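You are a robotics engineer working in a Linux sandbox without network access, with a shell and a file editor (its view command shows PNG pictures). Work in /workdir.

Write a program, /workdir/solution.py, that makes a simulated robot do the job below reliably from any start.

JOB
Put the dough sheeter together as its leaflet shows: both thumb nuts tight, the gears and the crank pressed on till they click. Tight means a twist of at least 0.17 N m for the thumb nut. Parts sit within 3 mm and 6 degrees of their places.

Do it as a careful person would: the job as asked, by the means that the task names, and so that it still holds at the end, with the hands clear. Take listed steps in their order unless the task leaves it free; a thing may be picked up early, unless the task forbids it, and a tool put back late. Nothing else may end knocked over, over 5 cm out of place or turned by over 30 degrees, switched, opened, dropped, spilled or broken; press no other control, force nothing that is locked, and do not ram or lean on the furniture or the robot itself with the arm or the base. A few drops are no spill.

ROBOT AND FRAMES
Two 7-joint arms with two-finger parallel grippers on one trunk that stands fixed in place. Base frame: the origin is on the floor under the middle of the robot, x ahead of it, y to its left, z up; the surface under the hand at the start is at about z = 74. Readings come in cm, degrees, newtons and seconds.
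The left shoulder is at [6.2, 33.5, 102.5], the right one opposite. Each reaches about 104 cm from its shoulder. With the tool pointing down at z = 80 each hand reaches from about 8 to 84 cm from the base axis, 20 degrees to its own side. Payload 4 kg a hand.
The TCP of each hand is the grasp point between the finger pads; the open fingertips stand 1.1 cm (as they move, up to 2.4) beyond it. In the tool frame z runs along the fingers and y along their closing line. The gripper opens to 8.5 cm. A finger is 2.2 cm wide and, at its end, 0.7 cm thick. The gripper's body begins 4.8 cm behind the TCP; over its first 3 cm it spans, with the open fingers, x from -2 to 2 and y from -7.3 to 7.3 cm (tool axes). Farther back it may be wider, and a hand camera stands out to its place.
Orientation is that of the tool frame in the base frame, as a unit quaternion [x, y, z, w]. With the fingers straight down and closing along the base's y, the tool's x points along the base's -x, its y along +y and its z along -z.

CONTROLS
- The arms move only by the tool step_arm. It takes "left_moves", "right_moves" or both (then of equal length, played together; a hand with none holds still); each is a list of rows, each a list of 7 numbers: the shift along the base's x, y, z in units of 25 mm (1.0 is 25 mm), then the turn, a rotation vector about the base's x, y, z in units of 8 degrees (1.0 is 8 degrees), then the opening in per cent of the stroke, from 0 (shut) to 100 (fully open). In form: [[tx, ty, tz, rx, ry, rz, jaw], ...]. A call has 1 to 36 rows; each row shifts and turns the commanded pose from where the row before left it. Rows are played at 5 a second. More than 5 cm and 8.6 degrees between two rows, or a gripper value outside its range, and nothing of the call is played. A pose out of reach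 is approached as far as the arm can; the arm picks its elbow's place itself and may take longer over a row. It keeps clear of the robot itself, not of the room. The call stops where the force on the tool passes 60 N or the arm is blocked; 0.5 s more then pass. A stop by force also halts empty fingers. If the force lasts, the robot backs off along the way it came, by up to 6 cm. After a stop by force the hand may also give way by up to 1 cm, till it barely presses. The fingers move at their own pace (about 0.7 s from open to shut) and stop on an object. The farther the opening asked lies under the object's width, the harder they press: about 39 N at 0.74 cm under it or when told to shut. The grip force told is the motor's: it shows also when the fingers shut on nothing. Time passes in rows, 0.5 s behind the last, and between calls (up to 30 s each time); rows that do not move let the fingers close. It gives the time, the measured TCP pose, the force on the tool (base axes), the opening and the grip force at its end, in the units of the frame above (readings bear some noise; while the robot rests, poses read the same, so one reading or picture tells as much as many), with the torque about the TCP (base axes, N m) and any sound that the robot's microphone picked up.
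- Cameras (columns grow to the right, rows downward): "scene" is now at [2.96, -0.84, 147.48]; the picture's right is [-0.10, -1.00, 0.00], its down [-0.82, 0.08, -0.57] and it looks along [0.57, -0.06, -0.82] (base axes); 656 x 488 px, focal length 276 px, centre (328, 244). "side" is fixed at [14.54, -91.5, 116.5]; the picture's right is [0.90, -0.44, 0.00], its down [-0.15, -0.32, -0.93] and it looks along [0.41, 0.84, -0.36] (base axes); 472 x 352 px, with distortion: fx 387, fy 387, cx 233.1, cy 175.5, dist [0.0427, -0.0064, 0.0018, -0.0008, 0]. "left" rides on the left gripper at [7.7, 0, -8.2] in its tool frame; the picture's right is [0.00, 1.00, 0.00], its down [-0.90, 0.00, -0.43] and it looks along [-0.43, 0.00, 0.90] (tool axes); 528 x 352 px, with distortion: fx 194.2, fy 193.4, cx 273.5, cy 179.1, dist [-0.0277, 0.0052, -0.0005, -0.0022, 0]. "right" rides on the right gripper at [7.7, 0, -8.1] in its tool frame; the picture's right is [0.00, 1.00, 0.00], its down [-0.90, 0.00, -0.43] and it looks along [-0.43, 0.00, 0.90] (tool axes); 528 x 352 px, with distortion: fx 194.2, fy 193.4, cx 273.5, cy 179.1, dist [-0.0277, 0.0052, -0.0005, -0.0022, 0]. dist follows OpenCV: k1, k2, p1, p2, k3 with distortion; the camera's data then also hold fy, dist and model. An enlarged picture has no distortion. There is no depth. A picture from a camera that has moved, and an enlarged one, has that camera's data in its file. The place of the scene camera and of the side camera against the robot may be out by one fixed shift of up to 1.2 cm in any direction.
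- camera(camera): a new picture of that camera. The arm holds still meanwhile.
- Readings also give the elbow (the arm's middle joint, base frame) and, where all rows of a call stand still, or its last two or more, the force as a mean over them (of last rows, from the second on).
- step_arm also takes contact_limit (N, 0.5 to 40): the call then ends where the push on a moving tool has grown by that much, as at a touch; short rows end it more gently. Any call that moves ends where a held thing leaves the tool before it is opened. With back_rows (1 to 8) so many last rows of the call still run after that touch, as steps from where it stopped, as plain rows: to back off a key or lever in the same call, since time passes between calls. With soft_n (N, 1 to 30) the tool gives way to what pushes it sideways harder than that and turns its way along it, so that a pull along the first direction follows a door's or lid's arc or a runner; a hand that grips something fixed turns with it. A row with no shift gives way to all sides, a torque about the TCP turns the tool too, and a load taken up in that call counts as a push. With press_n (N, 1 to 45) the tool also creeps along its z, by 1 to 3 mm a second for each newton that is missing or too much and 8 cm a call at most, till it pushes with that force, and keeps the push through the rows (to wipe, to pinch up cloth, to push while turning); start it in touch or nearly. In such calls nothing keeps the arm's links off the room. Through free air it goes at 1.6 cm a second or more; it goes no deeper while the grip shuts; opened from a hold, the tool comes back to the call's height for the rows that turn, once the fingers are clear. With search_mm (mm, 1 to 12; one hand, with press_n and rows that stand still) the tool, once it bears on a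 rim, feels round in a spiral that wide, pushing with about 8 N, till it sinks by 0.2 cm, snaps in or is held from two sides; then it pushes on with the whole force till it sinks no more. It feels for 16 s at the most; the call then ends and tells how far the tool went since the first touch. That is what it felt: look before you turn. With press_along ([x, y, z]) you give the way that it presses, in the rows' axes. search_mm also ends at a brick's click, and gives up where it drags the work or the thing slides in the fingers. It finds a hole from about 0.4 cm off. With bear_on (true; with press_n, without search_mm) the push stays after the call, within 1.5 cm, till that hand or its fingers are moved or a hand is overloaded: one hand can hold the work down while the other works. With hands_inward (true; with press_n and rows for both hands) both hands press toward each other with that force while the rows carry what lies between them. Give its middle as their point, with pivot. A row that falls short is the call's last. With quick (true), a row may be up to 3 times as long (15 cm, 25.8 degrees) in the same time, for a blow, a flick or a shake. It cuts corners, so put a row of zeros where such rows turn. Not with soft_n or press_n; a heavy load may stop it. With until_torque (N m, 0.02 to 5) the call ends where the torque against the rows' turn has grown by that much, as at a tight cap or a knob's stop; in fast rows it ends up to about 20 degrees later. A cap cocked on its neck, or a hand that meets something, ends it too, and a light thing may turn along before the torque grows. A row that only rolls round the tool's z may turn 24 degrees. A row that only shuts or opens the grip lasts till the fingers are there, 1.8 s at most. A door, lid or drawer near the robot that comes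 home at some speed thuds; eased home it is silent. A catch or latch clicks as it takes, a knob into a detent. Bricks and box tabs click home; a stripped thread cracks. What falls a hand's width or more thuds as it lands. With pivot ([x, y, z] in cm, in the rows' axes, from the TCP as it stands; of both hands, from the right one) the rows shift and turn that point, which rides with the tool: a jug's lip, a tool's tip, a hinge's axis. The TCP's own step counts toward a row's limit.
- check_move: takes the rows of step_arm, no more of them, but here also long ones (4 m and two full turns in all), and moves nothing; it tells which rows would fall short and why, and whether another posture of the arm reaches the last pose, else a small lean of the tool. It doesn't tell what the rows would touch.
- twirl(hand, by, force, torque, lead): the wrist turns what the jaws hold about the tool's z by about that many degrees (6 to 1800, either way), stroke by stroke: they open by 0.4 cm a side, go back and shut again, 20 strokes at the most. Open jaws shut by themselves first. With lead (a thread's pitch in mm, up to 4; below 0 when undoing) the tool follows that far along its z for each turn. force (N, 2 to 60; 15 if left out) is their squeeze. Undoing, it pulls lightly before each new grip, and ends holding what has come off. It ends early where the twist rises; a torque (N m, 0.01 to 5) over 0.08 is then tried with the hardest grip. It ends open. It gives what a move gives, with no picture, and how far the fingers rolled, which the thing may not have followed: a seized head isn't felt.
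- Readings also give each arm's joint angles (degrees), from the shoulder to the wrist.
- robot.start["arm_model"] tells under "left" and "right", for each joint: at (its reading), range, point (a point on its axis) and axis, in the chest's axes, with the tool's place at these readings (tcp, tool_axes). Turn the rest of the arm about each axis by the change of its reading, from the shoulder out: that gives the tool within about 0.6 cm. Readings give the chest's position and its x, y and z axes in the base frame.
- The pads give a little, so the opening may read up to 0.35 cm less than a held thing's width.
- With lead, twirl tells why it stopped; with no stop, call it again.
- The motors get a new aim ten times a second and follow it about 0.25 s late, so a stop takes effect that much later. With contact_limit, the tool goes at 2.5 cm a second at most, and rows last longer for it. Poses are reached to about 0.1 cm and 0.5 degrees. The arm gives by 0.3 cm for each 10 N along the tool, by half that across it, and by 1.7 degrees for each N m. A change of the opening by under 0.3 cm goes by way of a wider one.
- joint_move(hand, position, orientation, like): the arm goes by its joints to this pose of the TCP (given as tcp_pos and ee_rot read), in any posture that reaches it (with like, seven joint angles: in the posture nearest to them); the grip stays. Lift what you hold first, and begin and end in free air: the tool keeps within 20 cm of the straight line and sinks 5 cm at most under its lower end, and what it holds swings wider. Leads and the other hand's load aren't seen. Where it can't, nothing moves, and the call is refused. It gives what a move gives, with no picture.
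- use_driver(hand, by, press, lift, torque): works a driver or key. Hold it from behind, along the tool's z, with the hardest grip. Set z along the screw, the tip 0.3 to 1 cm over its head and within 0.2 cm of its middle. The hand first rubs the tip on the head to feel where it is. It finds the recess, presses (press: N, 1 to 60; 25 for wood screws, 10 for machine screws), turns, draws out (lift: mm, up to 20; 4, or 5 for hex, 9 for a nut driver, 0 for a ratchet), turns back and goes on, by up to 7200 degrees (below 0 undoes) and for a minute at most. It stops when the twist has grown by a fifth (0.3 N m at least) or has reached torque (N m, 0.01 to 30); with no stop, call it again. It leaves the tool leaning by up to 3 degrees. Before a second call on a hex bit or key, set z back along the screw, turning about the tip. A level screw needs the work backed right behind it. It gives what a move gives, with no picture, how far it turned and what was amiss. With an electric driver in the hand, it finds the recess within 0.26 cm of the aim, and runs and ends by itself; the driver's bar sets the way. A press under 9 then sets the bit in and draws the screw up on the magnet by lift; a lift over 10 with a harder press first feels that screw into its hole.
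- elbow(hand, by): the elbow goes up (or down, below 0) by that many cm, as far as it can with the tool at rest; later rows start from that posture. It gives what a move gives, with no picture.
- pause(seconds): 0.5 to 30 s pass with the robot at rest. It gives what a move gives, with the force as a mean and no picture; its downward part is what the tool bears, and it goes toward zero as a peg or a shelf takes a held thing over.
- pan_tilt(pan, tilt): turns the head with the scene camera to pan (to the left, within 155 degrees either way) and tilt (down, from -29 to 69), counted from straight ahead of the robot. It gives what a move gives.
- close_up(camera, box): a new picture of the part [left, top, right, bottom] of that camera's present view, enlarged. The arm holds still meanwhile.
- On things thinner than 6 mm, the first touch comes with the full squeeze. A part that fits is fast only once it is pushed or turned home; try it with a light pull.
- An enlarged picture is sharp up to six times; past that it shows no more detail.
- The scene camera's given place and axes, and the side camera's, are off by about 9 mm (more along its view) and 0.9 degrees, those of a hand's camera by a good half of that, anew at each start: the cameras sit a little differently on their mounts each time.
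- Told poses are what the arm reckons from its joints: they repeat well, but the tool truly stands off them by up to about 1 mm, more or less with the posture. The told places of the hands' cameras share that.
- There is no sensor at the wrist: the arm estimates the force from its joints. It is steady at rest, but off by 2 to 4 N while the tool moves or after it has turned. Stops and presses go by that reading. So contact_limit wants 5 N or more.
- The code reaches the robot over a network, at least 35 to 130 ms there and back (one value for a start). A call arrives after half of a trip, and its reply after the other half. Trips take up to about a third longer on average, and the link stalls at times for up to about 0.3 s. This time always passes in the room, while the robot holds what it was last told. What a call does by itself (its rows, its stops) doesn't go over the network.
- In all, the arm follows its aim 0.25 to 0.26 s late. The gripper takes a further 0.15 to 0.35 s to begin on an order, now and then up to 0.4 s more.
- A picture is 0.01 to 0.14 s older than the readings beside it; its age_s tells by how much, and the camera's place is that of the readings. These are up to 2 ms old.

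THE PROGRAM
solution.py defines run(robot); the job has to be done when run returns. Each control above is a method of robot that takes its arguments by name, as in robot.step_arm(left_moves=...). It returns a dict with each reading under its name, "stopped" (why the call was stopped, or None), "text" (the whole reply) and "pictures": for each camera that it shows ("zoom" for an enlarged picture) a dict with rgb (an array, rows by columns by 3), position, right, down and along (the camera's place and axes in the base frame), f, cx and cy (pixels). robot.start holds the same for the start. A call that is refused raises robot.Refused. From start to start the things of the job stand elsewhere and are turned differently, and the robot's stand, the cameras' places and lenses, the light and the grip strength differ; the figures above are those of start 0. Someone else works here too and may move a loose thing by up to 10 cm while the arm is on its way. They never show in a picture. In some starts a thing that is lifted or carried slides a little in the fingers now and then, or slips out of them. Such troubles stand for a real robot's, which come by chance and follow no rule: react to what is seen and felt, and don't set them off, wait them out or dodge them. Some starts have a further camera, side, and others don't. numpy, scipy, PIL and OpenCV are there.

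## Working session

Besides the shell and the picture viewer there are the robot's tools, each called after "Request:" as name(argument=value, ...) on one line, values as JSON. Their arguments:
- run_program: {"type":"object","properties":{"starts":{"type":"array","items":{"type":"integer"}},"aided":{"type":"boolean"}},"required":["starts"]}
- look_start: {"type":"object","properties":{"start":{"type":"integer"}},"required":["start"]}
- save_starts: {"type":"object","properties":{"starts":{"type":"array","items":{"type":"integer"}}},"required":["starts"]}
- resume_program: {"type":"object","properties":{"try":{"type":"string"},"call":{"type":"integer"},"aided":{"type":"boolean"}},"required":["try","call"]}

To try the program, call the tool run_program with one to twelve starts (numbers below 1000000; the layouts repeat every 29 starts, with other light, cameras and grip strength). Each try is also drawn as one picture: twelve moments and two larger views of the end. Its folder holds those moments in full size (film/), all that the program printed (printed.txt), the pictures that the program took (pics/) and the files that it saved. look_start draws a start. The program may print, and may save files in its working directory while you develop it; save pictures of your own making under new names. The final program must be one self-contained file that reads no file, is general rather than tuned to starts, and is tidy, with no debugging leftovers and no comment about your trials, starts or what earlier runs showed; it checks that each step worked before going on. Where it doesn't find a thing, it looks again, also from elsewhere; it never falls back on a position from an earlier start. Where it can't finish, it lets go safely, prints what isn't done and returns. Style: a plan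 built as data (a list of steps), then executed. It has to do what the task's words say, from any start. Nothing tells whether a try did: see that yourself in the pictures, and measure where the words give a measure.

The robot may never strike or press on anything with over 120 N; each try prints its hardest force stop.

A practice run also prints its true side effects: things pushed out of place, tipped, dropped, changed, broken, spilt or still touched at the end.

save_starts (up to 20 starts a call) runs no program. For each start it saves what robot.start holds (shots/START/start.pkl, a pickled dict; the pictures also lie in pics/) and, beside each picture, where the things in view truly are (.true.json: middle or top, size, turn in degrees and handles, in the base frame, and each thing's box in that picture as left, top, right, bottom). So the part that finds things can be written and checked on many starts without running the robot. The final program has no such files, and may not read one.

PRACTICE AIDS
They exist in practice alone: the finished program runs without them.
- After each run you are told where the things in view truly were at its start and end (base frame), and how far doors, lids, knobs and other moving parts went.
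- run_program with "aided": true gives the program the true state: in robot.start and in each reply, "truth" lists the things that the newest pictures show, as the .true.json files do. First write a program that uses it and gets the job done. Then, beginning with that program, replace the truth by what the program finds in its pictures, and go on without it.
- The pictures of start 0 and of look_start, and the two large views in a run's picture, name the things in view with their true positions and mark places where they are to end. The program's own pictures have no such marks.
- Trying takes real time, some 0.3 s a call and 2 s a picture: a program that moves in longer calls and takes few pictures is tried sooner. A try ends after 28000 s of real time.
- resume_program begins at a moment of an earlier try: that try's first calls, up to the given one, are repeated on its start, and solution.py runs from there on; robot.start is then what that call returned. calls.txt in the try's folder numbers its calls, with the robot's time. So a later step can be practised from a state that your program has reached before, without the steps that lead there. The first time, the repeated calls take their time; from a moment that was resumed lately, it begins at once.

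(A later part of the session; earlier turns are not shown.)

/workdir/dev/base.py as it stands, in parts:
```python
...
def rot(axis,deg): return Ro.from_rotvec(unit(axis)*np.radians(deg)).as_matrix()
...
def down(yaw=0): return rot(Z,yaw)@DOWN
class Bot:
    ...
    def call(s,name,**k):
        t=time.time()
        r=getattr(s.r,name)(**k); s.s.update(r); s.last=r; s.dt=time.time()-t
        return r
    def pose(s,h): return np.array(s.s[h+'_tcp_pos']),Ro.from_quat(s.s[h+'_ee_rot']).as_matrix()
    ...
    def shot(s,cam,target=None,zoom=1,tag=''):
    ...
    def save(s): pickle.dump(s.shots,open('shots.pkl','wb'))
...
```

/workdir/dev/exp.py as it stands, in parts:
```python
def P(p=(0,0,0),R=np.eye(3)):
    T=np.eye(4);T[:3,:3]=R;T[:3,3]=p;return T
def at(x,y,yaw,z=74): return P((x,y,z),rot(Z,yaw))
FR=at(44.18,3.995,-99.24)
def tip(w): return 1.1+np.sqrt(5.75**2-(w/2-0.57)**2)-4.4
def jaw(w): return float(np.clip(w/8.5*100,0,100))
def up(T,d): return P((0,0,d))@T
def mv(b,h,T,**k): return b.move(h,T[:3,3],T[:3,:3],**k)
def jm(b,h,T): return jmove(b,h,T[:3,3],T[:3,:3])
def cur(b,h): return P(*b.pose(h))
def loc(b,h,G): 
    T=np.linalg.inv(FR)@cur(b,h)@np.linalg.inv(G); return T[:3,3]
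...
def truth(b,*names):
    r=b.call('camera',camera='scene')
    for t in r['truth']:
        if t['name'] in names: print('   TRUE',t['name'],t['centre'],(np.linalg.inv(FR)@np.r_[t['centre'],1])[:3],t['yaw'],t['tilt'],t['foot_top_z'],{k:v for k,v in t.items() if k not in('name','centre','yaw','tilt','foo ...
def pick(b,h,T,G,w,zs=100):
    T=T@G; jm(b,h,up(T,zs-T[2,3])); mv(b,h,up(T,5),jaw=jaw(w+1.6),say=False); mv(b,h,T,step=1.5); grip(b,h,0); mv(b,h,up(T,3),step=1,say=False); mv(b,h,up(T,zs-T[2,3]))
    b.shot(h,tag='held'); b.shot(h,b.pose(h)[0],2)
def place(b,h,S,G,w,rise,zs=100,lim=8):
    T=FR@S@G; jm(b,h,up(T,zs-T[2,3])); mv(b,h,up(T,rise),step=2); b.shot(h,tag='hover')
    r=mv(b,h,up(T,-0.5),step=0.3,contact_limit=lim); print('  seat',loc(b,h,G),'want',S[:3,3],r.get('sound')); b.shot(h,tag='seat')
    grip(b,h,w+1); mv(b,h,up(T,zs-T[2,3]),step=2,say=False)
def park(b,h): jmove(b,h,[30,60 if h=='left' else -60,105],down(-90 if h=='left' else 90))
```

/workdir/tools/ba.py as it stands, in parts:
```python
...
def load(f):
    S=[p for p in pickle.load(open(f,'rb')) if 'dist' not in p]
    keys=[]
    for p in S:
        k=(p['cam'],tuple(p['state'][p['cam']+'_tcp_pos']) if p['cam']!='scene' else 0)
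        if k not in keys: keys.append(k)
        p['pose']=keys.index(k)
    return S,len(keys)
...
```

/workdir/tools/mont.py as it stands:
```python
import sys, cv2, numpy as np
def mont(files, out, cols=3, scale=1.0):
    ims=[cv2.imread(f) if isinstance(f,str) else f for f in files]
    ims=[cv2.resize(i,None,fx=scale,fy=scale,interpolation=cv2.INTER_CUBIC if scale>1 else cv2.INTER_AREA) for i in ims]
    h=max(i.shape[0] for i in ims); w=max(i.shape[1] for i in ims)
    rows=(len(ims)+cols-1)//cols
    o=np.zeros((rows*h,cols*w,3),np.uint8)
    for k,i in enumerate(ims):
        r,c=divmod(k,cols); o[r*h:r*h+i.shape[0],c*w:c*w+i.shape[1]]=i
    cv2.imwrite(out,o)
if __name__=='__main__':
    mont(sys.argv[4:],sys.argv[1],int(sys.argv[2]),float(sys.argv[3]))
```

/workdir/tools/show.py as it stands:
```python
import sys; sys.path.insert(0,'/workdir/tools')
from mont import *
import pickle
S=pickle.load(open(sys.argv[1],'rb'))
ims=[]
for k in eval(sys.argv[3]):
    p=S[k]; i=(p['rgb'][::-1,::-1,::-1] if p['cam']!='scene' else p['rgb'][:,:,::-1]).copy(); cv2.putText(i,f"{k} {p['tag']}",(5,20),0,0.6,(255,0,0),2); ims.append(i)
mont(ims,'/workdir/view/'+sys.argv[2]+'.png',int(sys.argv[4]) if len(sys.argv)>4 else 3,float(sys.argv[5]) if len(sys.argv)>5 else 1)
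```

Request:
run_program(starts=[9], aided=true)

```text
start 9: the program ran to its end; ended at 218 s after 84 calls; force stops 0; side effects: none; picture: runs/008_start9/film.png
truly, at the start (base frame, cm): sheeter frame middle [44.0, 2.8, 82.9], turned -99.0 degrees; roller scraper middle [47.1, 40.8, 75.8], turned -5.0 degrees; steel roller middle [47.5, 20.5, 76.5], turned -90.0 degrees; blue roller middle [46.3, 27.5, 76.5], turned -90.0 degrees; bearing block middle [28.5, -11.6, 75.8], turned -35.0 degrees; bearing cap middle [28.2, -3.7, 76.2], turned 15.0 degrees; feed shelf middle [42.4, -26.9, 75.0], turned -14.0 degrees; bearing block middle [25.6, -23.7, 75.8], turned 98.0 degrees; bearing cap middle [26.4, 6.3, 76.2], turned 25.0 degrees; feed shelf middle [34.9, -40.7, 75.0], turned 154.0 degrees; tie bar middle [37.4, 34.1, 75.1], turned -172.0 degrees; gear guard middle [58.3, -45.8, 80.2], turned -128.0 degrees; thumb nut middle [36.1, -14.3, 74.9], turned -25.0 degrees; thumb nut middle [45.2, -18.3, 74.9], turned -163.0 degrees; brass gear middle [56.6, -17.6, 76.5], turned -180.0 degrees; black gear middle [56.6, -22.4, 76.5], turned -180.0 degrees
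truly, at the end (base frame, cm): sheeter frame middle [43.5, 2.8, 82.9], turned -97.0 degrees; roller scraper middle [43.6, 4.0, 77.2], turned -97.0 degrees; steel roller middle [43.4, 2.0, 81.2], turned 173.0 degrees; blue roller middle [44.3, 3.1, 88.1], turned 169.0 degrees; bearing block middle [44.3, 14.0, 89.3], turned -94.0 degrees; bearing cap middle [28.2, -3.7, 76.2], turned 15.0 degrees; feed shelf middle [42.4, -26.9, 75.0], turned -14.0 degrees; bearing block middle [42.4, -5.7, 84.0], turned 83.0 degrees; bearing cap middle [26.4, 6.3, 76.2], turned 25.0 degrees; feed shelf middle [34.9, -40.7, 75.0], turned 154.0 degrees; tie bar middle [37.4, 34.1, 75.1], turned -172.0 degrees; gear guard middle [58.3, -45.8, 80.2], turned -128.0 degrees; thumb nut middle [36.1, -14.3, 74.9], turned -25.0 degrees; thumb nut middle [45.2, -18.3, 74.9], turned -163.0 degrees; brass gear middle [56.6, -17.6, 76.5], turned -180.0 degrees; black gear middle [56.6, -22.4, 76.5], turned -180.0 degrees
t [ 9.878  0.018 15.596] want [9.8 0.  8.2] None
shot 15 right seat 194.2 (352, 528, 3) dt 0.7
 grip 3 3.02 0.0 [0.5, -0.6, -0.7] [0.12, 0.08, 0.02] [42.63, -5.63, 93.54] None None
jmove right [0.   0.04 0.01] [-48.579   7.89    0.     97.269   0.003  74.849 -41.414] [-43.6, 7.8, 5.8, 97.3, -0.9, 75.0, -40.3] None 171.7 dt 10.1
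   TRUE sheeter frame [43.5, 2.8, 82.9] [ 1.289 -0.479  8.9  ] -97.0 0 [74.0, 91.8] {}
   TRUE bearing block [44.4, 14.1, 89.4] [-10.009  -1.405  15.4  ] -89.0 46 [86.8, 91.9] {}
   TRUE bearing block [42.5, -5.7, 84.0] [ 9.839 -0.101 10.   ] 84.0 0 [82.2, 85.9] {}
jmove left [0.026 0.031 0.06 ] [-11.433  16.906 -25.     97.117   7.631  67.655 164.472] [-13.2, 17.3, -27.5, 96.8, 8.5, 68.1, 163.6] None 182.9 dt 4.9
move left [45.53 27.56 77.18] err [0.036 0.041 0.08 ] [0. 0. 0.] F [1.8, -2.7, 3.0] w 5.54 j [-4.4, 38.8, -17.2, 114.9, 22.2, 29.4, 151.3]  t 185.6 dt 0.7
 grip 0 3.96 41.2 [2.4, -4.9, 2.7] [0.57, 0.34, -0.12] [45.5, 27.53, 77.13] None None
move left [ 45.47  27.49 100.02] err [-0.024 -0.029  0.02 ] [0. 0. 0.] F [2.7, -2.0, -1.8] w 3.96 j [-13.3, 17.2, -27.7, 97.0, 8.6, 67.9, 163.4]  t 190.3 dt 1.2
shot 16 left held 194.2 (352, 528, 3) dt 0.6
shot 17 left  378.5 (354, 528, 3) dt 0.5
jmove left [ 0.06   0.015 -0.03 ] [  37.057   25.338    0.      82.372   -0.005   72.284 -117.817] [38.1, 25.4, 1.6, 82.3, -0.7, 72.4, -117.1] None 205.4 dt 9.6
move left [44.12  3.99 92.03] err [-0.06  -0.005 -0.03 ] [ 0.161 -0.013 -0.166] F [-1.5, -0.2, -4.3] w 3.96 j [38.3, 29.7, 1.8, 91.0, -0.9, 59.4, -116.9]  t 206.8 dt 1.9
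shot 18 left hover 194.2 (352, 528, 3) dt 0.9
move left [44.23  3.9  89.03] err [ 0.05  -0.095  3.47 ] [ 0.149 -0.175 -0.254] F [3.6, 0.0, -0.9] w 3.96 j [38.6, 32.0, 2.0, 93.2, -1.0, 54.7, -116.8] stopped in row 13 (left hand): the force on the tool changed by as much as was asked; the commanded pose now lies on the row's line, as far along as the tool got t 210.2 dt 3.5
  seat [ 0.084  0.066 14.43 ] want [ 0.    0.   11.46] None
shot 19 left seat 194.2 (352, 528, 3) dt 0.8
 grip 5 4.97 0.0 [1.2, -0.3, -0.3] [-0.1, 0.25, -0.08] [44.14, 4.02, 89.05] None None
jmove left [-0.06 -0.01 -0.03] [-48.573   7.91    0.     97.232  -0.005  74.853 -41.428] [-45.4, 7.6, 3.9, 97.6, -0.7, 74.7, -40.6] None 218.2 dt 2.3
   TRUE sheeter frame [43.5, 2.8, 82.9] [ 1.289 -0.479  8.9  ] -97.0 0 [74.0, 91.8] {}
   TRUE blue roller [44.3, 3.1, 88.1] [ 0.864  0.262 14.1  ] 169.0 105 [83.2, 93.0] {}
shot 20 scene  1276.9 (488, 656, 3) dt 0.8
```

```bash
cd /workdir && grep -v '^shot' runs/008_start9/printed.txt | cut -c1-330 | sed 's/ j \[[^]]*\]//; s/: the force on the tool changed.*got//' ; python3 tools/show.py runs/008_start9/shots.pkl a "[1,2,3,5,6,7,9,10,11,13,14,15]" 3 0.9
```

```text
jmove right [ 0.03 -0.04 -0.04] [-48.579   7.89    0.     97.269   0.003  74.849 -41.414] [-48.1, 8.2, 0.6, 97.0, -0.2, 75.1, -41.1] None 9.9 dt 5.3
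jmove left [ 0.048 -0.002  0.04 ] [ -11.767   15.053    0.      97.716   -0.006   67.227 -163.483] [-9.2, 15.0, 3.2, 97.8, -0.8, 67.2, -162.6] None 25.9 dt 8.4
move left [45.06 41.09 77.85] err [-0.042  0.088  0.003] [-0.114  0.005 -0.294] F [1.5, -1.4, -0.9] w 2.3  t 28.7 dt 0.9
 grip 0 0.68 41.0 [1.1, -0.1, -1.0] [0.06, 0.19, 0.04] [45.06, 41.09, 77.89] None None
move left [ 45.07  41.01 100.08] err [-0.032  0.008  0.08 ] [ 0.11  -0.119 -0.179] F [1.1, -1.6, -1.7] w 0.68  t 33.0 dt 1.8
1.95 times; it has an f, cx and cy of its own
jmove left [ 0.019  0.001 -0.01 ] [  34.902   24.157    0.      84.25    -0.005   71.586 -115.663] [34.0, 24.1, -1.1, 84.4, 0.3, 71.4, -116.0] None 36.3 dt 2.7
move left [44.51  6.   81.33] err [0.009 0.031 0.033] [ 0.013  0.161 -0.005] F [-1.2, 1.6, -3.1] w 0.68  t 38.9 dt 2.6
move left [44.54  5.96 79.41] err [ 0.039 -0.009  0.613] [-0.397  0.113 -0.092] F [-1.1, 0.5, 1.8] w 0.68 stopped in row 9 (left hand) t 41.7 dt 2.8
  seat [0.03  0.033 1.578] want [0.   0.   1.45] None
 grip 1.76 1.8 0.2 [-0.7, 0.5, 0.3] [-0.06, -0.07, 0.05] [44.53, 5.98, 79.38] None None
   TRUE sheeter frame [44.0, 2.8, 82.9] [1.208 0.014 8.9  ] -99.0 0 [74.0, 91.8] {}
   TRUE roller scraper [44.2, 4.0, 77.2] [-0.008  0.019  3.2  ] -99.0 0 [75.4, 79.1] {}
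jmove left [-0.024 -0.015  0.02 ] [ 17.322  17.003   0.     94.986  -0.006  68.007 162.678] [14.7, 17.0, -3.5, 95.0, 1.1, 67.9, 161.3] None 61.0 dt 8.0
move left [45.81 20.67 77.33] err [0.276 0.145 0.23 ] [-1.26   0.344  0.917] F [9.2, 2.5, 6.4] w 5.65  t 63.7 dt 1.3
 grip 0 4.0 41.0 [11.8, 1.3, 4.1] [-0.24, 1.16, 0.47] [45.8, 20.54, 77.34] None None
move left [ 45.4   19.87 100.54] err [-0.134 -0.655  0.54 ] [ 0.802 -0.458 -1.146] F [3.0, -1.9, -2.3] w 3.96  t 68.3 dt 1.8
jmove left [0.    0.055 0.02 ] [  37.057   25.338    0.      82.372   -0.005   72.284 -117.817] [37.7, 25.3, 1.2, 82.3, -0.6, 72.5, -117.2] None 83.1 dt 10.7
move left [44.16  3.97 91.73] err [-0.02  -0.025 -0.07 ] [-0.013 -0.162  0.07 ] F [0.4, 0.4, -4.6] w 3.96  t 84.7 dt 1.6
move left [43.89  4.02 85.39] err [-0.29   0.025  4.09 ] [-0.013 -0.162  0.48 ] F [-4.8, 0.3, -4.8] w 3.92 stopped in row 22 (left hand) t 89.8 dt 5.0
  seat [ 0.022 -0.289 10.79 ] want [0.  0.  7.2] None
 grip 5 4.97 0.2 [-1.8, -0.4, 0.0] [0.06, -0.33, 0.02] [44.18, 3.91, 85.57] None None
   TRUE sheeter frame [43.5, 2.8, 82.9] [ 1.289 -0.479  8.9  ] -97.0 0 [74.0, 91.8] {}
   TRUE steel roller [43.4, 2.0, 81.2] [ 2.094 -0.45   7.2  ] 173.0 90 [78.4, 84.0] {}
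jmove left [-0.03  0.03  0.02] [-48.573   7.91    0.     97.232  -0.005  74.853 -41.428] [-43.8, 7.6, 5.8, 97.5, -1.0, 74.7, -40.0] None 98.4 dt 2.4
jmove right [ 0.025 -0.046  0.04 ] [  43.321    3.551    0.     111.955    0.003   64.503 -168.015] [37.2, 3.8, -6.7, 111.6, 0.7, 64.7, -168.9] None 105.5 dt 3.8
move right [ 28.44 -11.65  77.94] err [-0.005 -0.006  0.006] [ 0.053 -0.102  0.137] F [0.1, -0.7, -0.4] w 3.64  t 108.8 dt 0.8
 grip 0 2.02 41.1 [0.2, -1.4, -0.6] [0.11, -0.15, 0.16] [28.44, -11.67, 77.98] None None
move right [ 28.39 -11.71 100.  ] err [-0.055 -0.066  0.   ] [ 0.203  0.106 -0.119] F [0.3, -1.0, -1.6] w 2.02  t 113.4 dt 2.6
jmove right [0.046 0.002 0.   ] [ 49.449  45.252   0.     46.865   0.006  87.891 121.319] [48.4, 45.5, -2.7, 46.4, 1.9, 88.2, 120.3] None 128.8 dt 19.5
move right [45.76 13.7  93.1 ] err [ 0.006  0.032 -0.034] [-0.114  0.009 -0.049] F [0.6, -1.1, -0.9] w 2.02  t 130.2 dt 1.9
move right [45.72 13.71 92.84] err [-0.034  0.042  7.206] [-0.105  0.123 -0.049] F [-0.3, -0.6, 1.0] w 2.02 stopped in row 4 (right hand) t 131.7 dt 1.7
  seat [-9.828 -0.047 14.906] want [-9.8  0.   8.2] None
 grip 3 2.95 0.3 [0.0, 0.0, 0.8] [0.08, -0.04, 0.0] [45.72, 13.72, 92.84] None None
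jmove right [-0.061 -0.032  0.05 ] [ 24.841  -9.516   0.    124.023   0.002  65.501 162.866] [26.4, -9.7, 1.3, 124.1, 0.2, 65.5, 162.5] None 139.0 dt 1.9
move right [ 25.83 -23.65  79.21] err [0.239 0.128 1.276] [-0.267  0.556 -0.019] F [-0.4, 0.8, 0.6] w 3.56  t 145.4 dt 3.3
 grip 0 2.02 40.8 [-0.3, 0.7, 0.8] [0.04, -0.16, 0.09] [25.83, -23.66, 79.22] None None
move right [ 25.57 -23.71 100.02] err [-0.021  0.068  0.02 ] [ 0.008 -0.114 -0.361] F [-0.7, 0.5, -2.1] w 2.02  t 149.8 dt 1.8
jmove right [-0.006 -0.032 -0.04 ] [ 36.565  22.377   0.     87.038   0.005  70.588 134.201] [36.7, 22.4, 0.2, 87.0, -0.1, 70.6, 134.6] None 156.4 dt 7.7
move right [42.62 -5.73 93.52] err [ 0.014 -0.052  0.386] [-0.333  0.142  0.065] F [-1.6, -2.1, 8.3] w 2.02  t 157.8 dt 1.6
move right [42.62 -5.75 93.53] err [ 0.014 -0.072  7.896] [-0.105  0.123 -0.049] F [-0.2, -0.7, 0.5] w 2.02 stopped in row 3 (right hand) t 159.1 dt 1.5
  seat [ 9.878  0.018 15.596] want [9.8 0.  8.2] None
 grip 3 3.02 0.0 [0.5, -0.6, -0.7] [0.12, 0.08, 0.02] [42.63, -5.63, 93.54] None None
jmove right [0.   0.04 0.01] [-48.579   7.89    0.     97.269   0.003  74.849 -41.414] [-43.6, 7.8, 5.8, 97.3, -0.9, 75.0, -40.3] None 171.7 dt 10.1
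   TRUE sheeter frame [43.5, 2.8, 82.9] [ 1.289 -0.479  8.9  ] -97.0 0 [74.0, 91.8] {}
   TRUE bearing block [44.4, 14.1, 89.4] [-10.009  -1.405  15.4  ] -89.0 46 [86.8, 91.9] {}
   TRUE bearing block [42.5, -5.7, 84.0] [ 9.839 -0.101 10.   ] 84.0 0 [82.2, 85.9] {}
jmove left [0.026 0.031 0.06 ] [-11.433  16.906 -25.     97.117   7.631  67.655 164.472] [-13.2, 17.3, -27.5, 96.8, 8.5, 68.1, 163.6] None 182.9 dt 4.9
move left [45.53 27.56 77.18] err [0.036 0.041 0.08 ] [0. 0. 0.] F [1.8, -2.7, 3.0] w 5.54  t 185.6 dt 0.7
 grip 0 3.96 41.2 [2.4, -4.9, 2.7] [0.57, 0.34, -0.12] [45.5, 27.53, 77.13] None None
move left [ 45.47  27.49 100.02] err [-0.024 -0.029  0.02 ] [0. 0. 0.] F [2.7, -2.0, -1.8] w 3.96  t 190.3 dt 1.2
jmove left [ 0.06   0.015 -0.03 ] [  37.057   25.338    0.      82.372   -0.005   72.284 -117.817] [38.1, 25.4, 1.6, 82.3, -0.7, 72.4, -117.1] None 205.4 dt 9.6
move left [44.12  3.99 92.03] err [-0.06  -0.005 -0.03 ] [ 0.161 -0.013 -0.166] F [-1.5, -0.2, -4.3] w 3.96  t 206.8 dt 1.9
move left [44.23  3.9  89.03] err [ 0.05  -0.095  3.47 ] [ 0.149 -0.175 -0.254] F [3.6, 0.0, -0.9] w 3.96 stopped in row 13 (left hand) t 210.2 dt 3.5
  seat [ 0.084  0.066 14.43 ] want [ 0.    0.   11.46] None
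 grip 5 4.97 0.0 [1.2, -0.3, -0.3] [-0.1, 0.25, -0.08] [44.14, 4.02, 89.05] None None
jmove left [-0.06 -0.01 -0.03] [-48.573   7.91    0.     97.232  -0.005  74.853 -41.428] [-45.4, 7.6, 3.9, 97.6, -0.7, 74.7, -40.6] None 218.2 dt 2.3
   TRUE sheeter frame [43.5, 2.8, 82.9] [ 1.289 -0.479  8.9  ] -97.0 0 [74.0, 91.8] {}
   TRUE blue roller [44.3, 3.1, 88.1] [ 0.864  0.262 14.1  ] 169.0 105 [83.2, 93.0] {}
```

View /workdir/view/a.png

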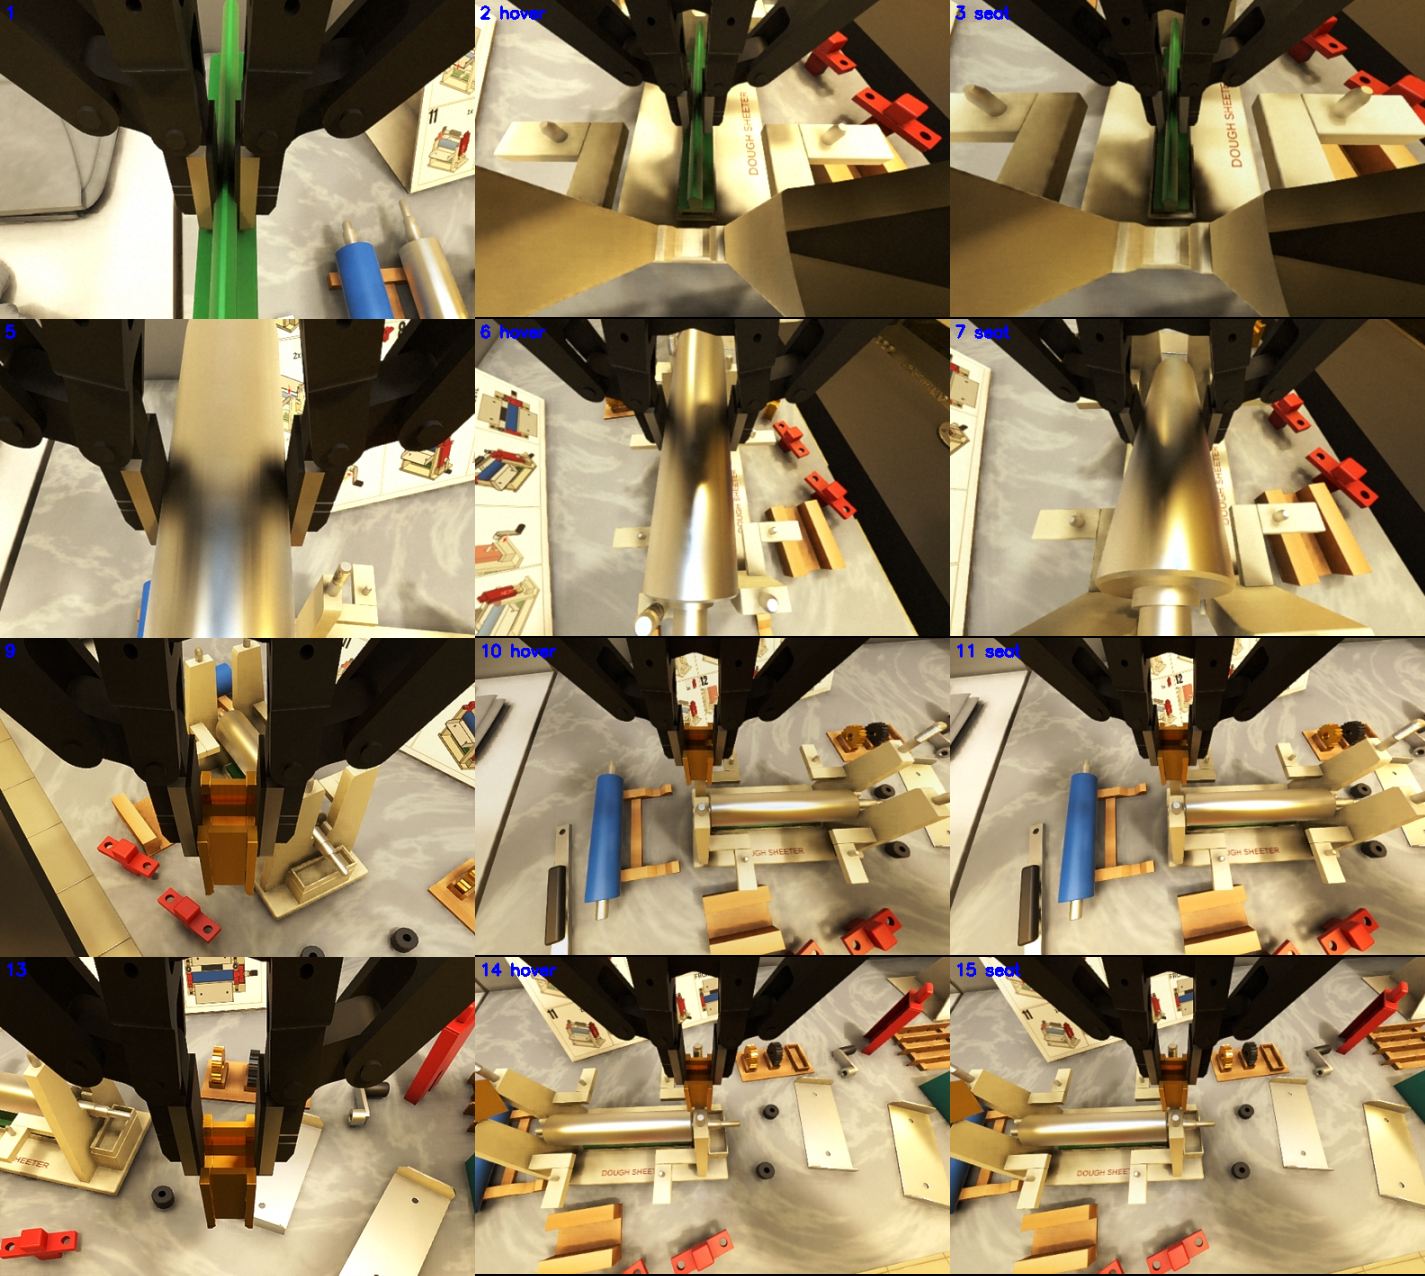

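```bash
cd /workdir && cat dev/base.py dev/exp.py > solution.py; cat >> solution.py <<'EOF'
def run(robot):
    b=Bot(robot)
    try:
        park(b,'right'); h='left'
        G=P((-2,0,1.4+tip(.76)),down(0)); pick(b,h,at(47.095,40.836,-4.75),G,.76); place(b,h,P((0,0,1.45)),G,.76,2); 
        G=P((0,0,0.6),down(0)); pick(b,h,at(45.534,20.525,0,76.5)@P(R=rot(X,-15)),G,4); place(b,h,P((0,0,7.2)),G,4,10); truth(b,'steel roller','sheeter frame')
        park(b,h); h='right'
        G=P((0,0,1.5+tip(2)),down(90)); pick(b,h,at(28.445,-11.644,-34.7),G,2); place(b,h,P((-9.8,0,8.2)),G,2,7); 
        G=P((0,0,1.7+tip(2)),down(90)@rot(Y,20)); pick(b,h,at(25.591,-23.778,97.7-180),G,2); place(b,h,P((9.8,0,8.2)),G,2,7); park(b,h); truth(b,'bearing block','sheeter frame')
        h='left'
        G=P((0,0,0.6),down(0)); pick(b,h,at(45.494,27.519,0,76.5),G,4); place(b,h,P((0,0,11.46)),G,4,6); park(b,h); truth(b,'blue roller','sheeter frame')
        h='right'
        G=P((-8.07,0,0.45+tip(.2)),down(90)); pick(b,h,at(42.391,-26.861,-13.87),G,.2); place(b,h,P((0,6,8.58)),G,.2,2); park(b,h); truth(b,'feed shelf','sheeter frame')
        G=P((8.07,-0.4,0.45+tip(.2)),down(90)); pick(b,h,at(34.911,-40.732,154.13-180),G,.2); place(b,h,P((0,-6,8.58)),G,.2,2); park(b,h); truth(b,'feed shelf','sheeter frame')
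        b.shot('scene',FR[:3,3]+[0,0,8],4)
    finally: b.save()
EOF
cat > tools/log.sh <<'EOF'
#!/bin/bash
d=$(ls -d /workdir/runs/* | tail -1); [ -n "$1" ] && d=$(ls -d /workdir/runs/$1*)
grep -v '^shot' $d/printed.txt | sed 's/ j \[[^]]*\]//; s/: the force on the tool changed.*got//' | cut -c1-300
EOF
chmod +x tools/log.sh
```

```text
(no output)
```

Request:
run_program(starts=[9], aided=true)

```text
start 9: the program ran to its end; ended at 288 s after 117 calls; force stops 0; side effects: none; picture: runs/009_start9/film.png
truly, at the start (base frame, cm): sheeter frame middle [44.0, 2.8, 82.9], turned -99.0 degrees; roller scraper middle [47.1, 40.8, 75.8], turned -5.0 degrees; steel roller middle [47.5, 20.5, 76.5], turned -90.0 degrees; blue roller middle [46.3, 27.5, 76.5], turned -90.0 degrees; bearing block middle [28.5, -11.6, 75.8], turned -35.0 degrees; bearing cap middle [28.2, -3.7, 76.2], turned 15.0 degrees; feed shelf middle [42.4, -26.9, 75.0], turned -14.0 degrees; bearing block middle [25.6, -23.7, 75.8], turned 98.0 degrees; bearing cap middle [26.4, 6.3, 76.2], turned 25.0 degrees; feed shelf middle [34.9, -40.7, 75.0], turned 154.0 degrees; tie bar middle [37.4, 34.1, 75.1], turned -172.0 degrees; gear guard middle [58.3, -45.8, 80.2], turned -128.0 degrees; thumb nut middle [36.1, -14.3, 74.9], turned -25.0 degrees; thumb nut middle [45.2, -18.3, 74.9], turned -163.0 degrees; brass gear middle [56.6, -17.6, 76.5], turned -180.0 degrees; black gear middle [56.6, -22.4, 76.5], turned -180.0 degrees
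truly, at the end (base frame, cm): sheeter frame middle [44.0, 2.8, 82.9], turned -99.0 degrees; roller scraper middle [44.1, 4.0, 77.2], turned -99.0 degrees; steel roller middle [43.9, 2.0, 81.2], turned 171.0 degrees; blue roller middle [44.0, 3.2, 85.5], turned 171.0 degrees; bearing block middle [45.7, 13.7, 84.0], turned -99.0 degrees; bearing cap middle [28.2, -3.7, 76.2], turned 15.0 degrees; feed shelf middle [50.2, 3.1, 83.6], turned -99.0 degrees; bearing block middle [42.6, -5.6, 84.0], turned 81.0 degrees; bearing cap middle [26.4, 6.3, 76.2], turned 25.0 degrees; feed shelf middle [38.3, 5.0, 83.6], turned 81.0 degrees; tie bar middle [37.4, 34.1, 75.1], turned -172.0 degrees; gear guard middle [58.3, -45.8, 80.2], turned -128.0 degrees; thumb nut middle [36.1, -14.3, 74.9], turned -25.0 degrees; thumb nut middle [45.2, -18.3, 74.9], turned -163.0 degrees; brass gear middle [56.6, -17.6, 76.5], turned -180.0 degrees; black gear middle [56.6, -22.4, 76.5], turned -180.0 degrees
1.19 0.1 [1.0, -0.1, 0.7] [-0.12, 0.14, -0.02] [51.41, 11.04, 86.08] None None
jmove right [-0.03 -0.04  0.01] [-48.579   7.89    0.     97.269   0.003  74.849 -41.414] [-43.3, 7.7, 6.2, 97.4, -0.9, 74.9, -40.3] None 246.8 dt 4.1
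   TRUE sheeter frame [44.0, 2.8, 82.9] [1.208 0.014 8.9  ] -99.0 0 [74.0, 91.8] {}
   TRUE feed shelf [50.2, 3.1, 83.6] [-0.083  6.086  9.6  ] -99.0 0 [82.6, 84.6] {}
   TRUE feed shelf [34.9, -40.7, 75.0] [45.605 -1.983  1.   ] 154.0 0 [74.0, 76.0] {}
jmove right [ 0.012 -0.007  0.01 ] [-18.084  12.401   0.    101.299   0.004  66.309 -97.78 ] [-18.5, 12.6, -0.6, 101.1, 0.2, 66.5, -98.0] None 250.5 dt 1.7
move right [ 41.9  -44.61  76.89] err [-0.098  0.003  0.009] [ 0.061 -0.097  0.039] F [0.2, 0.2, -0.2] w 1.8 j [-17.5, 36.0, 1.0, 119.7, -1.6, 24.1, -96.1]  t 253.5 dt 0.8
 grip 0 0.25 35.7 [0.1, 0.8, 0.0] [-0.22, -0.13, -0.07] [41.9, -44.61, 76.91] None None
move right [ 41.96 -44.6   99.87] err [-0.038  0.013 -0.13 ] [-0.097 -0.061 -0.022] F [-0.6, -0.5, -2.2] w 0.25 j [-17.5, 12.3, 0.6, 101.6, 0.0, 66.0, -97.8]  t 258.1 dt 1.2
shot 24 right held 194.2 (352, 528, 3) dt 0.6
shot 25 right  378.5 (354, 528, 3) dt 0.5
jmove right [0.023 0.043 0.02 ] [ 44.335  18.797   0.     92.413   0.005  68.8   126.432] [44.2, 18.8, -0.5, 92.3, 0.4, 68.8, 125.7] None 270.3 dt 9.2
move right [36.53 -3.05 87.46] err [-0.037 -0.107 -0.001] [0.238 0.096 0.293] F [0.6, -0.7, -0.3] w 0.25 j [43.7, 27.8, -0.6, 104.9, 0.1, 47.3, 126.7]  t 272.3 dt 1.8
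shot 26 right hover 194.2 (352, 528, 3) dt 0.6
move right [36.54 -2.94 85.51] err [-0.027  0.003  0.549] [ 0.219 -0.133  0.293] F [-0.6, 0.4, -0.5] w 0.25 j [43.7, 29.7, -0.9, 106.2, 0.6, 43.9, 126.2] stopped in row 9 (right hand): the force on the tool changed by as much as was asked; the commanded pose now lies on the row's line, as far along as the tool got t 275.0 dt 2.5
  seat [-0.012 -6.064  8.663] want [ 0.   -6.    8.58] None
shot 27 right seat 194.2 (352, 528, 3) dt 0.7
 grip 1.2 1.19 0.1 [-0.3, 0.8, -1.1] [-0.08, -0.17, -0.01] [36.54, -2.93, 85.51] None None
jmove right [-0.04 -0.04  0.  ] [-48.579   7.89    0.     97.269   0.003  74.849 -41.414] [-46.2, 7.8, 3.1, 97.3, -0.7, 74.9, -40.5] None 287.8 dt 4.3
   TRUE sheeter frame [44.0, 2.8, 82.9] [1.208 0.014 8.9  ] -99.0 0 [74.0, 91.8] {}
   TRUE feed shelf [50.2, 3.1, 83.6] [-0.083  6.086  9.6  ] -99.0 0 [82.6, 84.6] {}
   TRUE feed shelf [38.3, 5.0, 83.6] [-0.048 -5.965  9.6  ] 81.0 0 [82.6, 84.6] {}
shot 28 scene  1276.9 (488, 656, 3) dt 1.0
```

```bash
cd /workdir && tools/log.sh | grep -E 'seat|TRUE|grip 0' ; python3 tools/show.py runs/009_start9/shots.pkl a "[10,11,18,20,21,22,23,27,28]" 3 0.8
```

```text
 grip 0 0.68 41.1 [0.8, 0.3, -1.1] [0.03, 0.17, 0.1] [45.04, 41.1, 77.94] None None
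  seat [0.031 0.051 1.503] want [0.   0.   1.45] None
 grip 0 3.96 40.5 [1.4, -1.3, 9.3] [0.86, 0.37, 0.01] [45.55, 20.73, 77.28] None None
  seat [0.029 0.034 7.34 ] want [0.  0.  7.2] None
   TRUE sheeter frame [44.0, 2.8, 82.9] [1.208 0.014 8.9  ] -99.0 0 [74.0, 91.8] {}
   TRUE steel roller [43.9, 2.0, 81.2] [2.014 0.044 7.2  ] 171.0 90 [78.8, 83.6] {}
 grip 0 2.02 40.6 [0.6, -0.1, 0.3] [-0.07, -0.07, 0.34] [28.48, -11.6, 77.93] None None
  seat [-9.784  0.006  8.156] want [-9.8  0.   8.2] None
 grip 0 2.02 41.0 [1.9, 1.8, -0.1] [-0.14, 0.16, -0.07] [25.59, -23.73, 78.17] None None
  seat [9.786 0.023 9.496] want [9.8 0.  8.2] None
   TRUE sheeter frame [44.0, 2.8, 82.9] [1.208 0.014 8.9  ] -99.0 0 [74.0, 91.8] {}
   TRUE bearing block [45.7, 13.7, 84.0] [-9.823 -0.058 10.   ] -99.0 0 [82.2, 85.9] {}
   TRUE bearing block [42.6, -5.6, 84.0] [ 9.724 -0.019 10.   ] 81.0 0 [82.2, 85.9] {}
 grip 0 3.96 40.8 [3.4, -5.7, 2.4] [0.47, 0.3, 0.02] [45.48, 27.52, 77.1] None None
  seat [ 0.003  0.009 11.46 ] want [ 0.    0.   11.46] None
   TRUE sheeter frame [44.0, 2.8, 82.9] [1.208 0.014 8.9  ] -99.0 0 [74.0, 91.8] {}
   TRUE blue roller [44.0, 3.2, 85.5] [ 0.814 -0.05  11.5  ] 171.0 90 [83.4, 87.6] {}
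 grip 0 0.25 35.5 [-2.0, -1.5, -0.4] [-0.03, -0.5, 0.22] [34.49, -24.89, 76.9] None None
  seat [-0.036  6.036  9.201] want [0.   6.   8.58] None
   TRUE sheeter frame [44.0, 2.8, 82.9] [1.208 0.014 8.9  ] -99.0 0 [74.0, 91.8] {}
   TRUE feed shelf [50.2, 3.1, 83.6] [-0.083  6.086  9.6  ] -99.0 0 [82.6, 84.6] {}
   TRUE feed shelf [34.9, -40.7, 75.0] [45.605 -1.983  1.   ] 154.0 0 [74.0, 76.0] {}
 grip 0 0.25 35.7 [0.1, 0.8, 0.0] [-0.22, -0.13, -0.07] [41.9, -44.61, 76.91] None None
  seat [-0.012 -6.064  8.663] want [ 0.   -6.    8.58] None
   TRUE sheeter frame [44.0, 2.8, 82.9] [1.208 0.014 8.9  ] -99.0 0 [74.0, 91.8] {}
   TRUE feed shelf [50.2, 3.1, 83.6] [-0.083  6.086  9.6  ] -99.0 0 [82.6, 84.6] {}
   TRUE feed shelf [38.3, 5.0, 83.6] [-0.048 -5.965  9.6  ] 81.0 0 [82.6, 84.6] {}
```

View /workdir/view/a.png

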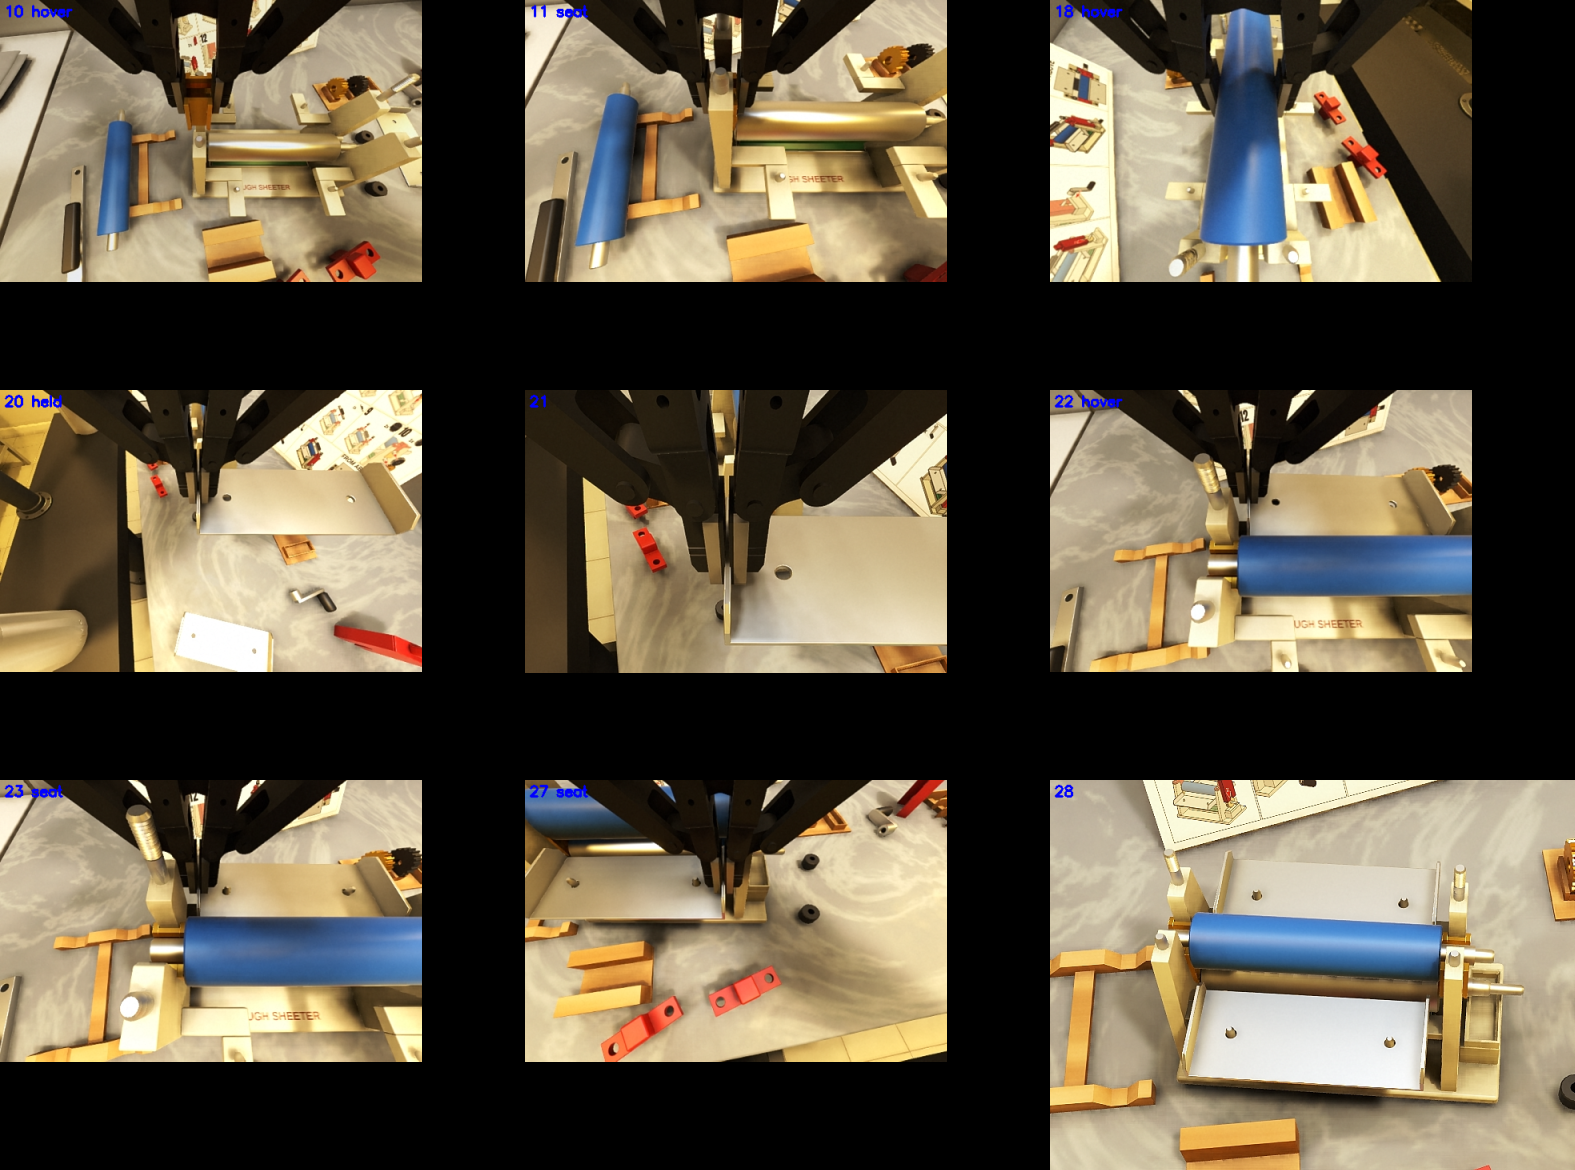

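```bash
cd /workdir && tail -4 runs/009_start9/calls.txt | cut -c1-200; cat >> dev/exp.py <<'EOF'
def resume(robot):
    s0=pickle.load(open('/workdir/shots/9/start.pkl','rb'))
    st=dict(s0); st.update({k:v for k,v in robot.start.items() if k!='pictures'}); robot.start.update(st)
    b=Bot(robot); b.call('pause',seconds=0.5)
    for h in b.jaw: b.jaw[h]=0 if b.s[h+'_gripper_force']>10 else jaw(b.s[h+'_grip_width'])
    return b
EOF
cat dev/base.py dev/exp.py > solution.py; cat >> solution.py <<'EOF'
def run(robot):
    b=resume(robot)
    try:
        h='right'
        G=P((0,0,2.4+tip(2)),down(90)); pick(b,h,at(28.171,-3.704,14.8),G,2); place(b,h,P((9.8,0,12.24)),G,2,4.5); 
        pick(b,h,at(26.329,6.305,24.7),G,2); place(b,h,P((-9.8,0,12.24)),G,2,4.5); park(b,h); truth(b,'bearing cap','sheeter frame')
        h='left'
        G=P((0,0,.6+tip(2)),down(0)); pick(b,h,at(37.425,34.133,8),G,2); place(b,h,P((0,2.7,15.24)),G,2,3.6); park(b,h); truth(b,'tie bar','sheeter frame')
        h='right'
        G=P((0,0,.85+tip(2.4)),down(90))
        for n,x in (((36.037,-14.334),9.8),((45.2,-18.3),-9.8)):
            pick(b,h,at(*n,-90),G,2.4)
            T=FR@P((x,2.7,17.9))@G; jm(b,h,up(T,5)); mv(b,h,up(T,1),step=2); b.shot(h,b.pose(h)[0],2)
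            r=mv(b,h,up(T,-2),step=0.2,contact_limit=6); print('  seat',loc(b,h,G)); b.shot(h,b.pose(h)[0],2)
            for k in range(3):
                r=b.call('twirl',hand=h,by=720,force=20,torque=0.25,lead=1.25); print(r['text'][:900],loc(b,h,G),b.dt); print({k:v for k,v in r.items() if k not in ('text','truth') and not k.startswith('left')}); truth(b,'thumb nut'); b.shot(h,b.pose(h)[0],2)
                if r['stopped']: break
            mv(b,h,up(cur(b,h),6))
        park(b,h); truth(b,'thumb nut','sheeter frame')
        b.shot('scene',FR[:3,3]+[0,0,8],4)
    finally: b.save()
EOF
```

```text
114 278.6 s step_arm
115 287.8 s joint_move
116 287.9 s camera
117 288.0 s close_up
```

Request:
resume_program(try="009_start9", call=115, aided=true)

```text
start 9: the program ran to its end; ended at 819 s after 99 calls; force stops 0; side effects: none; picture: runs/010_start9/film.png
truly, at the start (base frame, cm): sheeter frame middle [44.0, 2.8, 82.9], turned -99.0 degrees; roller scraper middle [47.1, 40.8, 75.8], turned -5.0 degrees; steel roller middle [47.5, 20.5, 76.5], turned -90.0 degrees; blue roller middle [46.3, 27.5, 76.5], turned -90.0 degrees; bearing block middle [28.5, -11.6, 75.8], turned -35.0 degrees; bearing cap middle [28.2, -3.7, 76.2], turned 15.0 degrees; feed shelf middle [42.4, -26.9, 75.0], turned -14.0 degrees; bearing block middle [25.6, -23.7, 75.8], turned 98.0 degrees; bearing cap middle [26.4, 6.3, 76.2], turned 25.0 degrees; feed shelf middle [34.9, -40.7, 75.0], turned 154.0 degrees; tie bar middle [37.4, 34.1, 75.1], turned -172.0 degrees; gear guard middle [58.3, -45.8, 80.2], turned -128.0 degrees; thumb nut middle [36.1, -14.3, 74.9], turned -25.0 degrees; thumb nut middle [45.2, -18.3, 74.9], turned -163.0 degrees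; brass gear middle [56.6, -17.6, 76.5], turned -180.0 degrees; black gear middle [56.6, -22.4, 76.5], turned -180.0 degrees
truly, at the end (base frame, cm): sheeter frame middle [44.0, 2.8, 82.9], turned -99.0 degrees; roller scraper middle [44.1, 4.0, 77.2], turned -99.0 degrees; steel roller middle [43.9, 2.0, 81.2], turned 171.0 degrees; blue roller middle [44.0, 3.2, 85.5], turned 171.0 degrees; bearing block middle [45.7, 13.7, 84.0], turned -99.0 degrees; bearing cap middle [42.7, -5.7, 88.5], turned -99.0 degrees; feed shelf middle [50.2, 3.1, 83.6], turned -99.0 degrees; bearing block middle [42.6, -5.6, 84.0], turned 81.0 degrees; bearing cap middle [45.7, 13.7, 88.5], turned -100.0 degrees; feed shelf middle [38.1, 4.9, 84.2], turned 83.0 degrees; tie bar middle [46.8, 3.7, 90.4], turned 81.0 degrees; gear guard middle [58.3, -45.8, 80.2], turned -128.0 degrees; thumb nut middle [45.3, -6.1, 91.0], turned -31.0 degrees; thumb nut middle [48.4, 13.3, 91.0], turned -167.0 degrees; brass gear middle [56.6, -17.6, 76.5], turned -180.0 degrees; black gear middle [56.6, -22.4, 76.5], turned -180.0 degrees
res': {}}
   TRUE thumb nut [45.3, -6.1, 91.0] [ 9.784  2.726 17.   ] -31.0 0 [90.1, 92.0] {}
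   TRUE thumb nut [48.4, 13.2, 91.3] [-9.763  2.687 17.3  ] -167.0 0 [90.3, 92.2] {}
shot 24 right  378.5 (354, 528, 3) dt 0.5
time: 811.9
left_tcp_pos: [29.99, 59.99, 105.02]
left_ee_rot: [0.708, 0.706, 0.0, 0.001]
left_wrist_force: [-0.5, 0.2, 0.0]
left_mean force: [-0.45, 0.4, -0.14]
left_torque: [0.17, -0.17, -0.09]
left_grip_width: 2.99
left_gripper_force: 0.1
left_joint angles: [-43.3, 7.8, 6.3, 97.4, -1.0, 74.9, -40.1]
left_elbow: [9.8, 37.31, 144.2]
right_tcp_pos: [48.4, 13.23, 93.21]
right_ee_rot: [0.996, -0.085, -0.016, 0.002]
right_wrist_force: [0.4, -0.3, -0.4]
right_mean force: [0.24, -0.68, -0.71]
right_torque: [-0.47, -0.09, 0.16]
right_grip_width: 3.46
right_gripper_force: 0.1
right_joint angles: [47.7, 50.4, 2.5, 49.0, -3.2, 82.0, -55.3]
right_elbow: [28.18, -9.4, 129.29]
chest position: [0.0, -0.0, 102.49]
chest axes: [[1.0, 0.0, 0.0], [0.0, 1.0, 0.0], [0.0, 0.0, 1.0]]
head pan, tilt: [-5.0, 59.6]
fingers rolled: 720.0
strokes: 6 [-9.772  2.579 15.946] 71.10540628433228
{'stopped': None, 'time': 811.9, 'right_tcp_pos': [48.4, 13.23, 93.21], 'right_ee_rot': [0.996, -0.085, -0.016, 0.002], 'right_wrist_force': [0.4, -0.3, -0.4], 'right_mean force': [0.24, -0.68, -0.71], 'right_torque': [-0.47, -0.09, 0.16], 'right_grip_width': 3.46, 'right_gripper_force': 0.1, 'right_joint angles': [47.7, 50.4, 2.5, 49.0, -3.2, 82.0, -55.3], 'right_elbow': [28.18, -9.4, 129.29], 'chest position': [0.0, -0.0, 102.49], 'chest axes': [[1.0, 0.0, 0.0], [0.0, 1.0, 0.0], [0.0, 0.0, 1.0]], 'head pan, tilt': [-5.0, 59.6], 'fingers rolled': 720.0, 'strokes': 6, 'pictures': {}}
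   TRUE thumb nut [45.3, -6.1, 91.0] [ 9.784  2.726 17.   ] -31.0 0 [90.1, 92.0] {}
   TRUE thumb nut [48.4, 13.3, 91.0] [-9.862  2.671 17.   ] -167.0 0 [90.1, 92.0] {}
shot 25 right  378.5 (354, 528, 3) dt 0.6
move right [48.43 13.22 99.25] err [ 0.03 -0.01  0.04] [0. 0. 0.] F [-0.6, -0.2, -0.8] w 0.0 j [47.6, 49.5, 2.7, 39.7, -3.3, 92.1, -55.6]  t 813.6 dt 1.1
jmove right [-0.06  0.   -0.02] [-48.579   7.89    0.     97.269   0.003  74.849 -41.414] [-45.9, 7.8, 3.2, 97.4, -0.6, 74.8, -40.6] None 818.6 dt 3.0
   TRUE sheeter frame [44.0, 2.8, 82.9] [1.208 0.014 8.9  ] -99.0 0 [74.0, 91.8] {}
   TRUE thumb nut [45.3, -6.1, 91.0] [ 9.784  2.726 17.   ] -31.0 0 [90.1, 92.0] {}
   TRUE thumb nut [48.4, 13.3, 91.0] [-9.862  2.671 17.   ] -167.0 0 [90.1, 92.0] {}
shot 26 scene  1276.9 (488, 656, 3) dt 0.7
```

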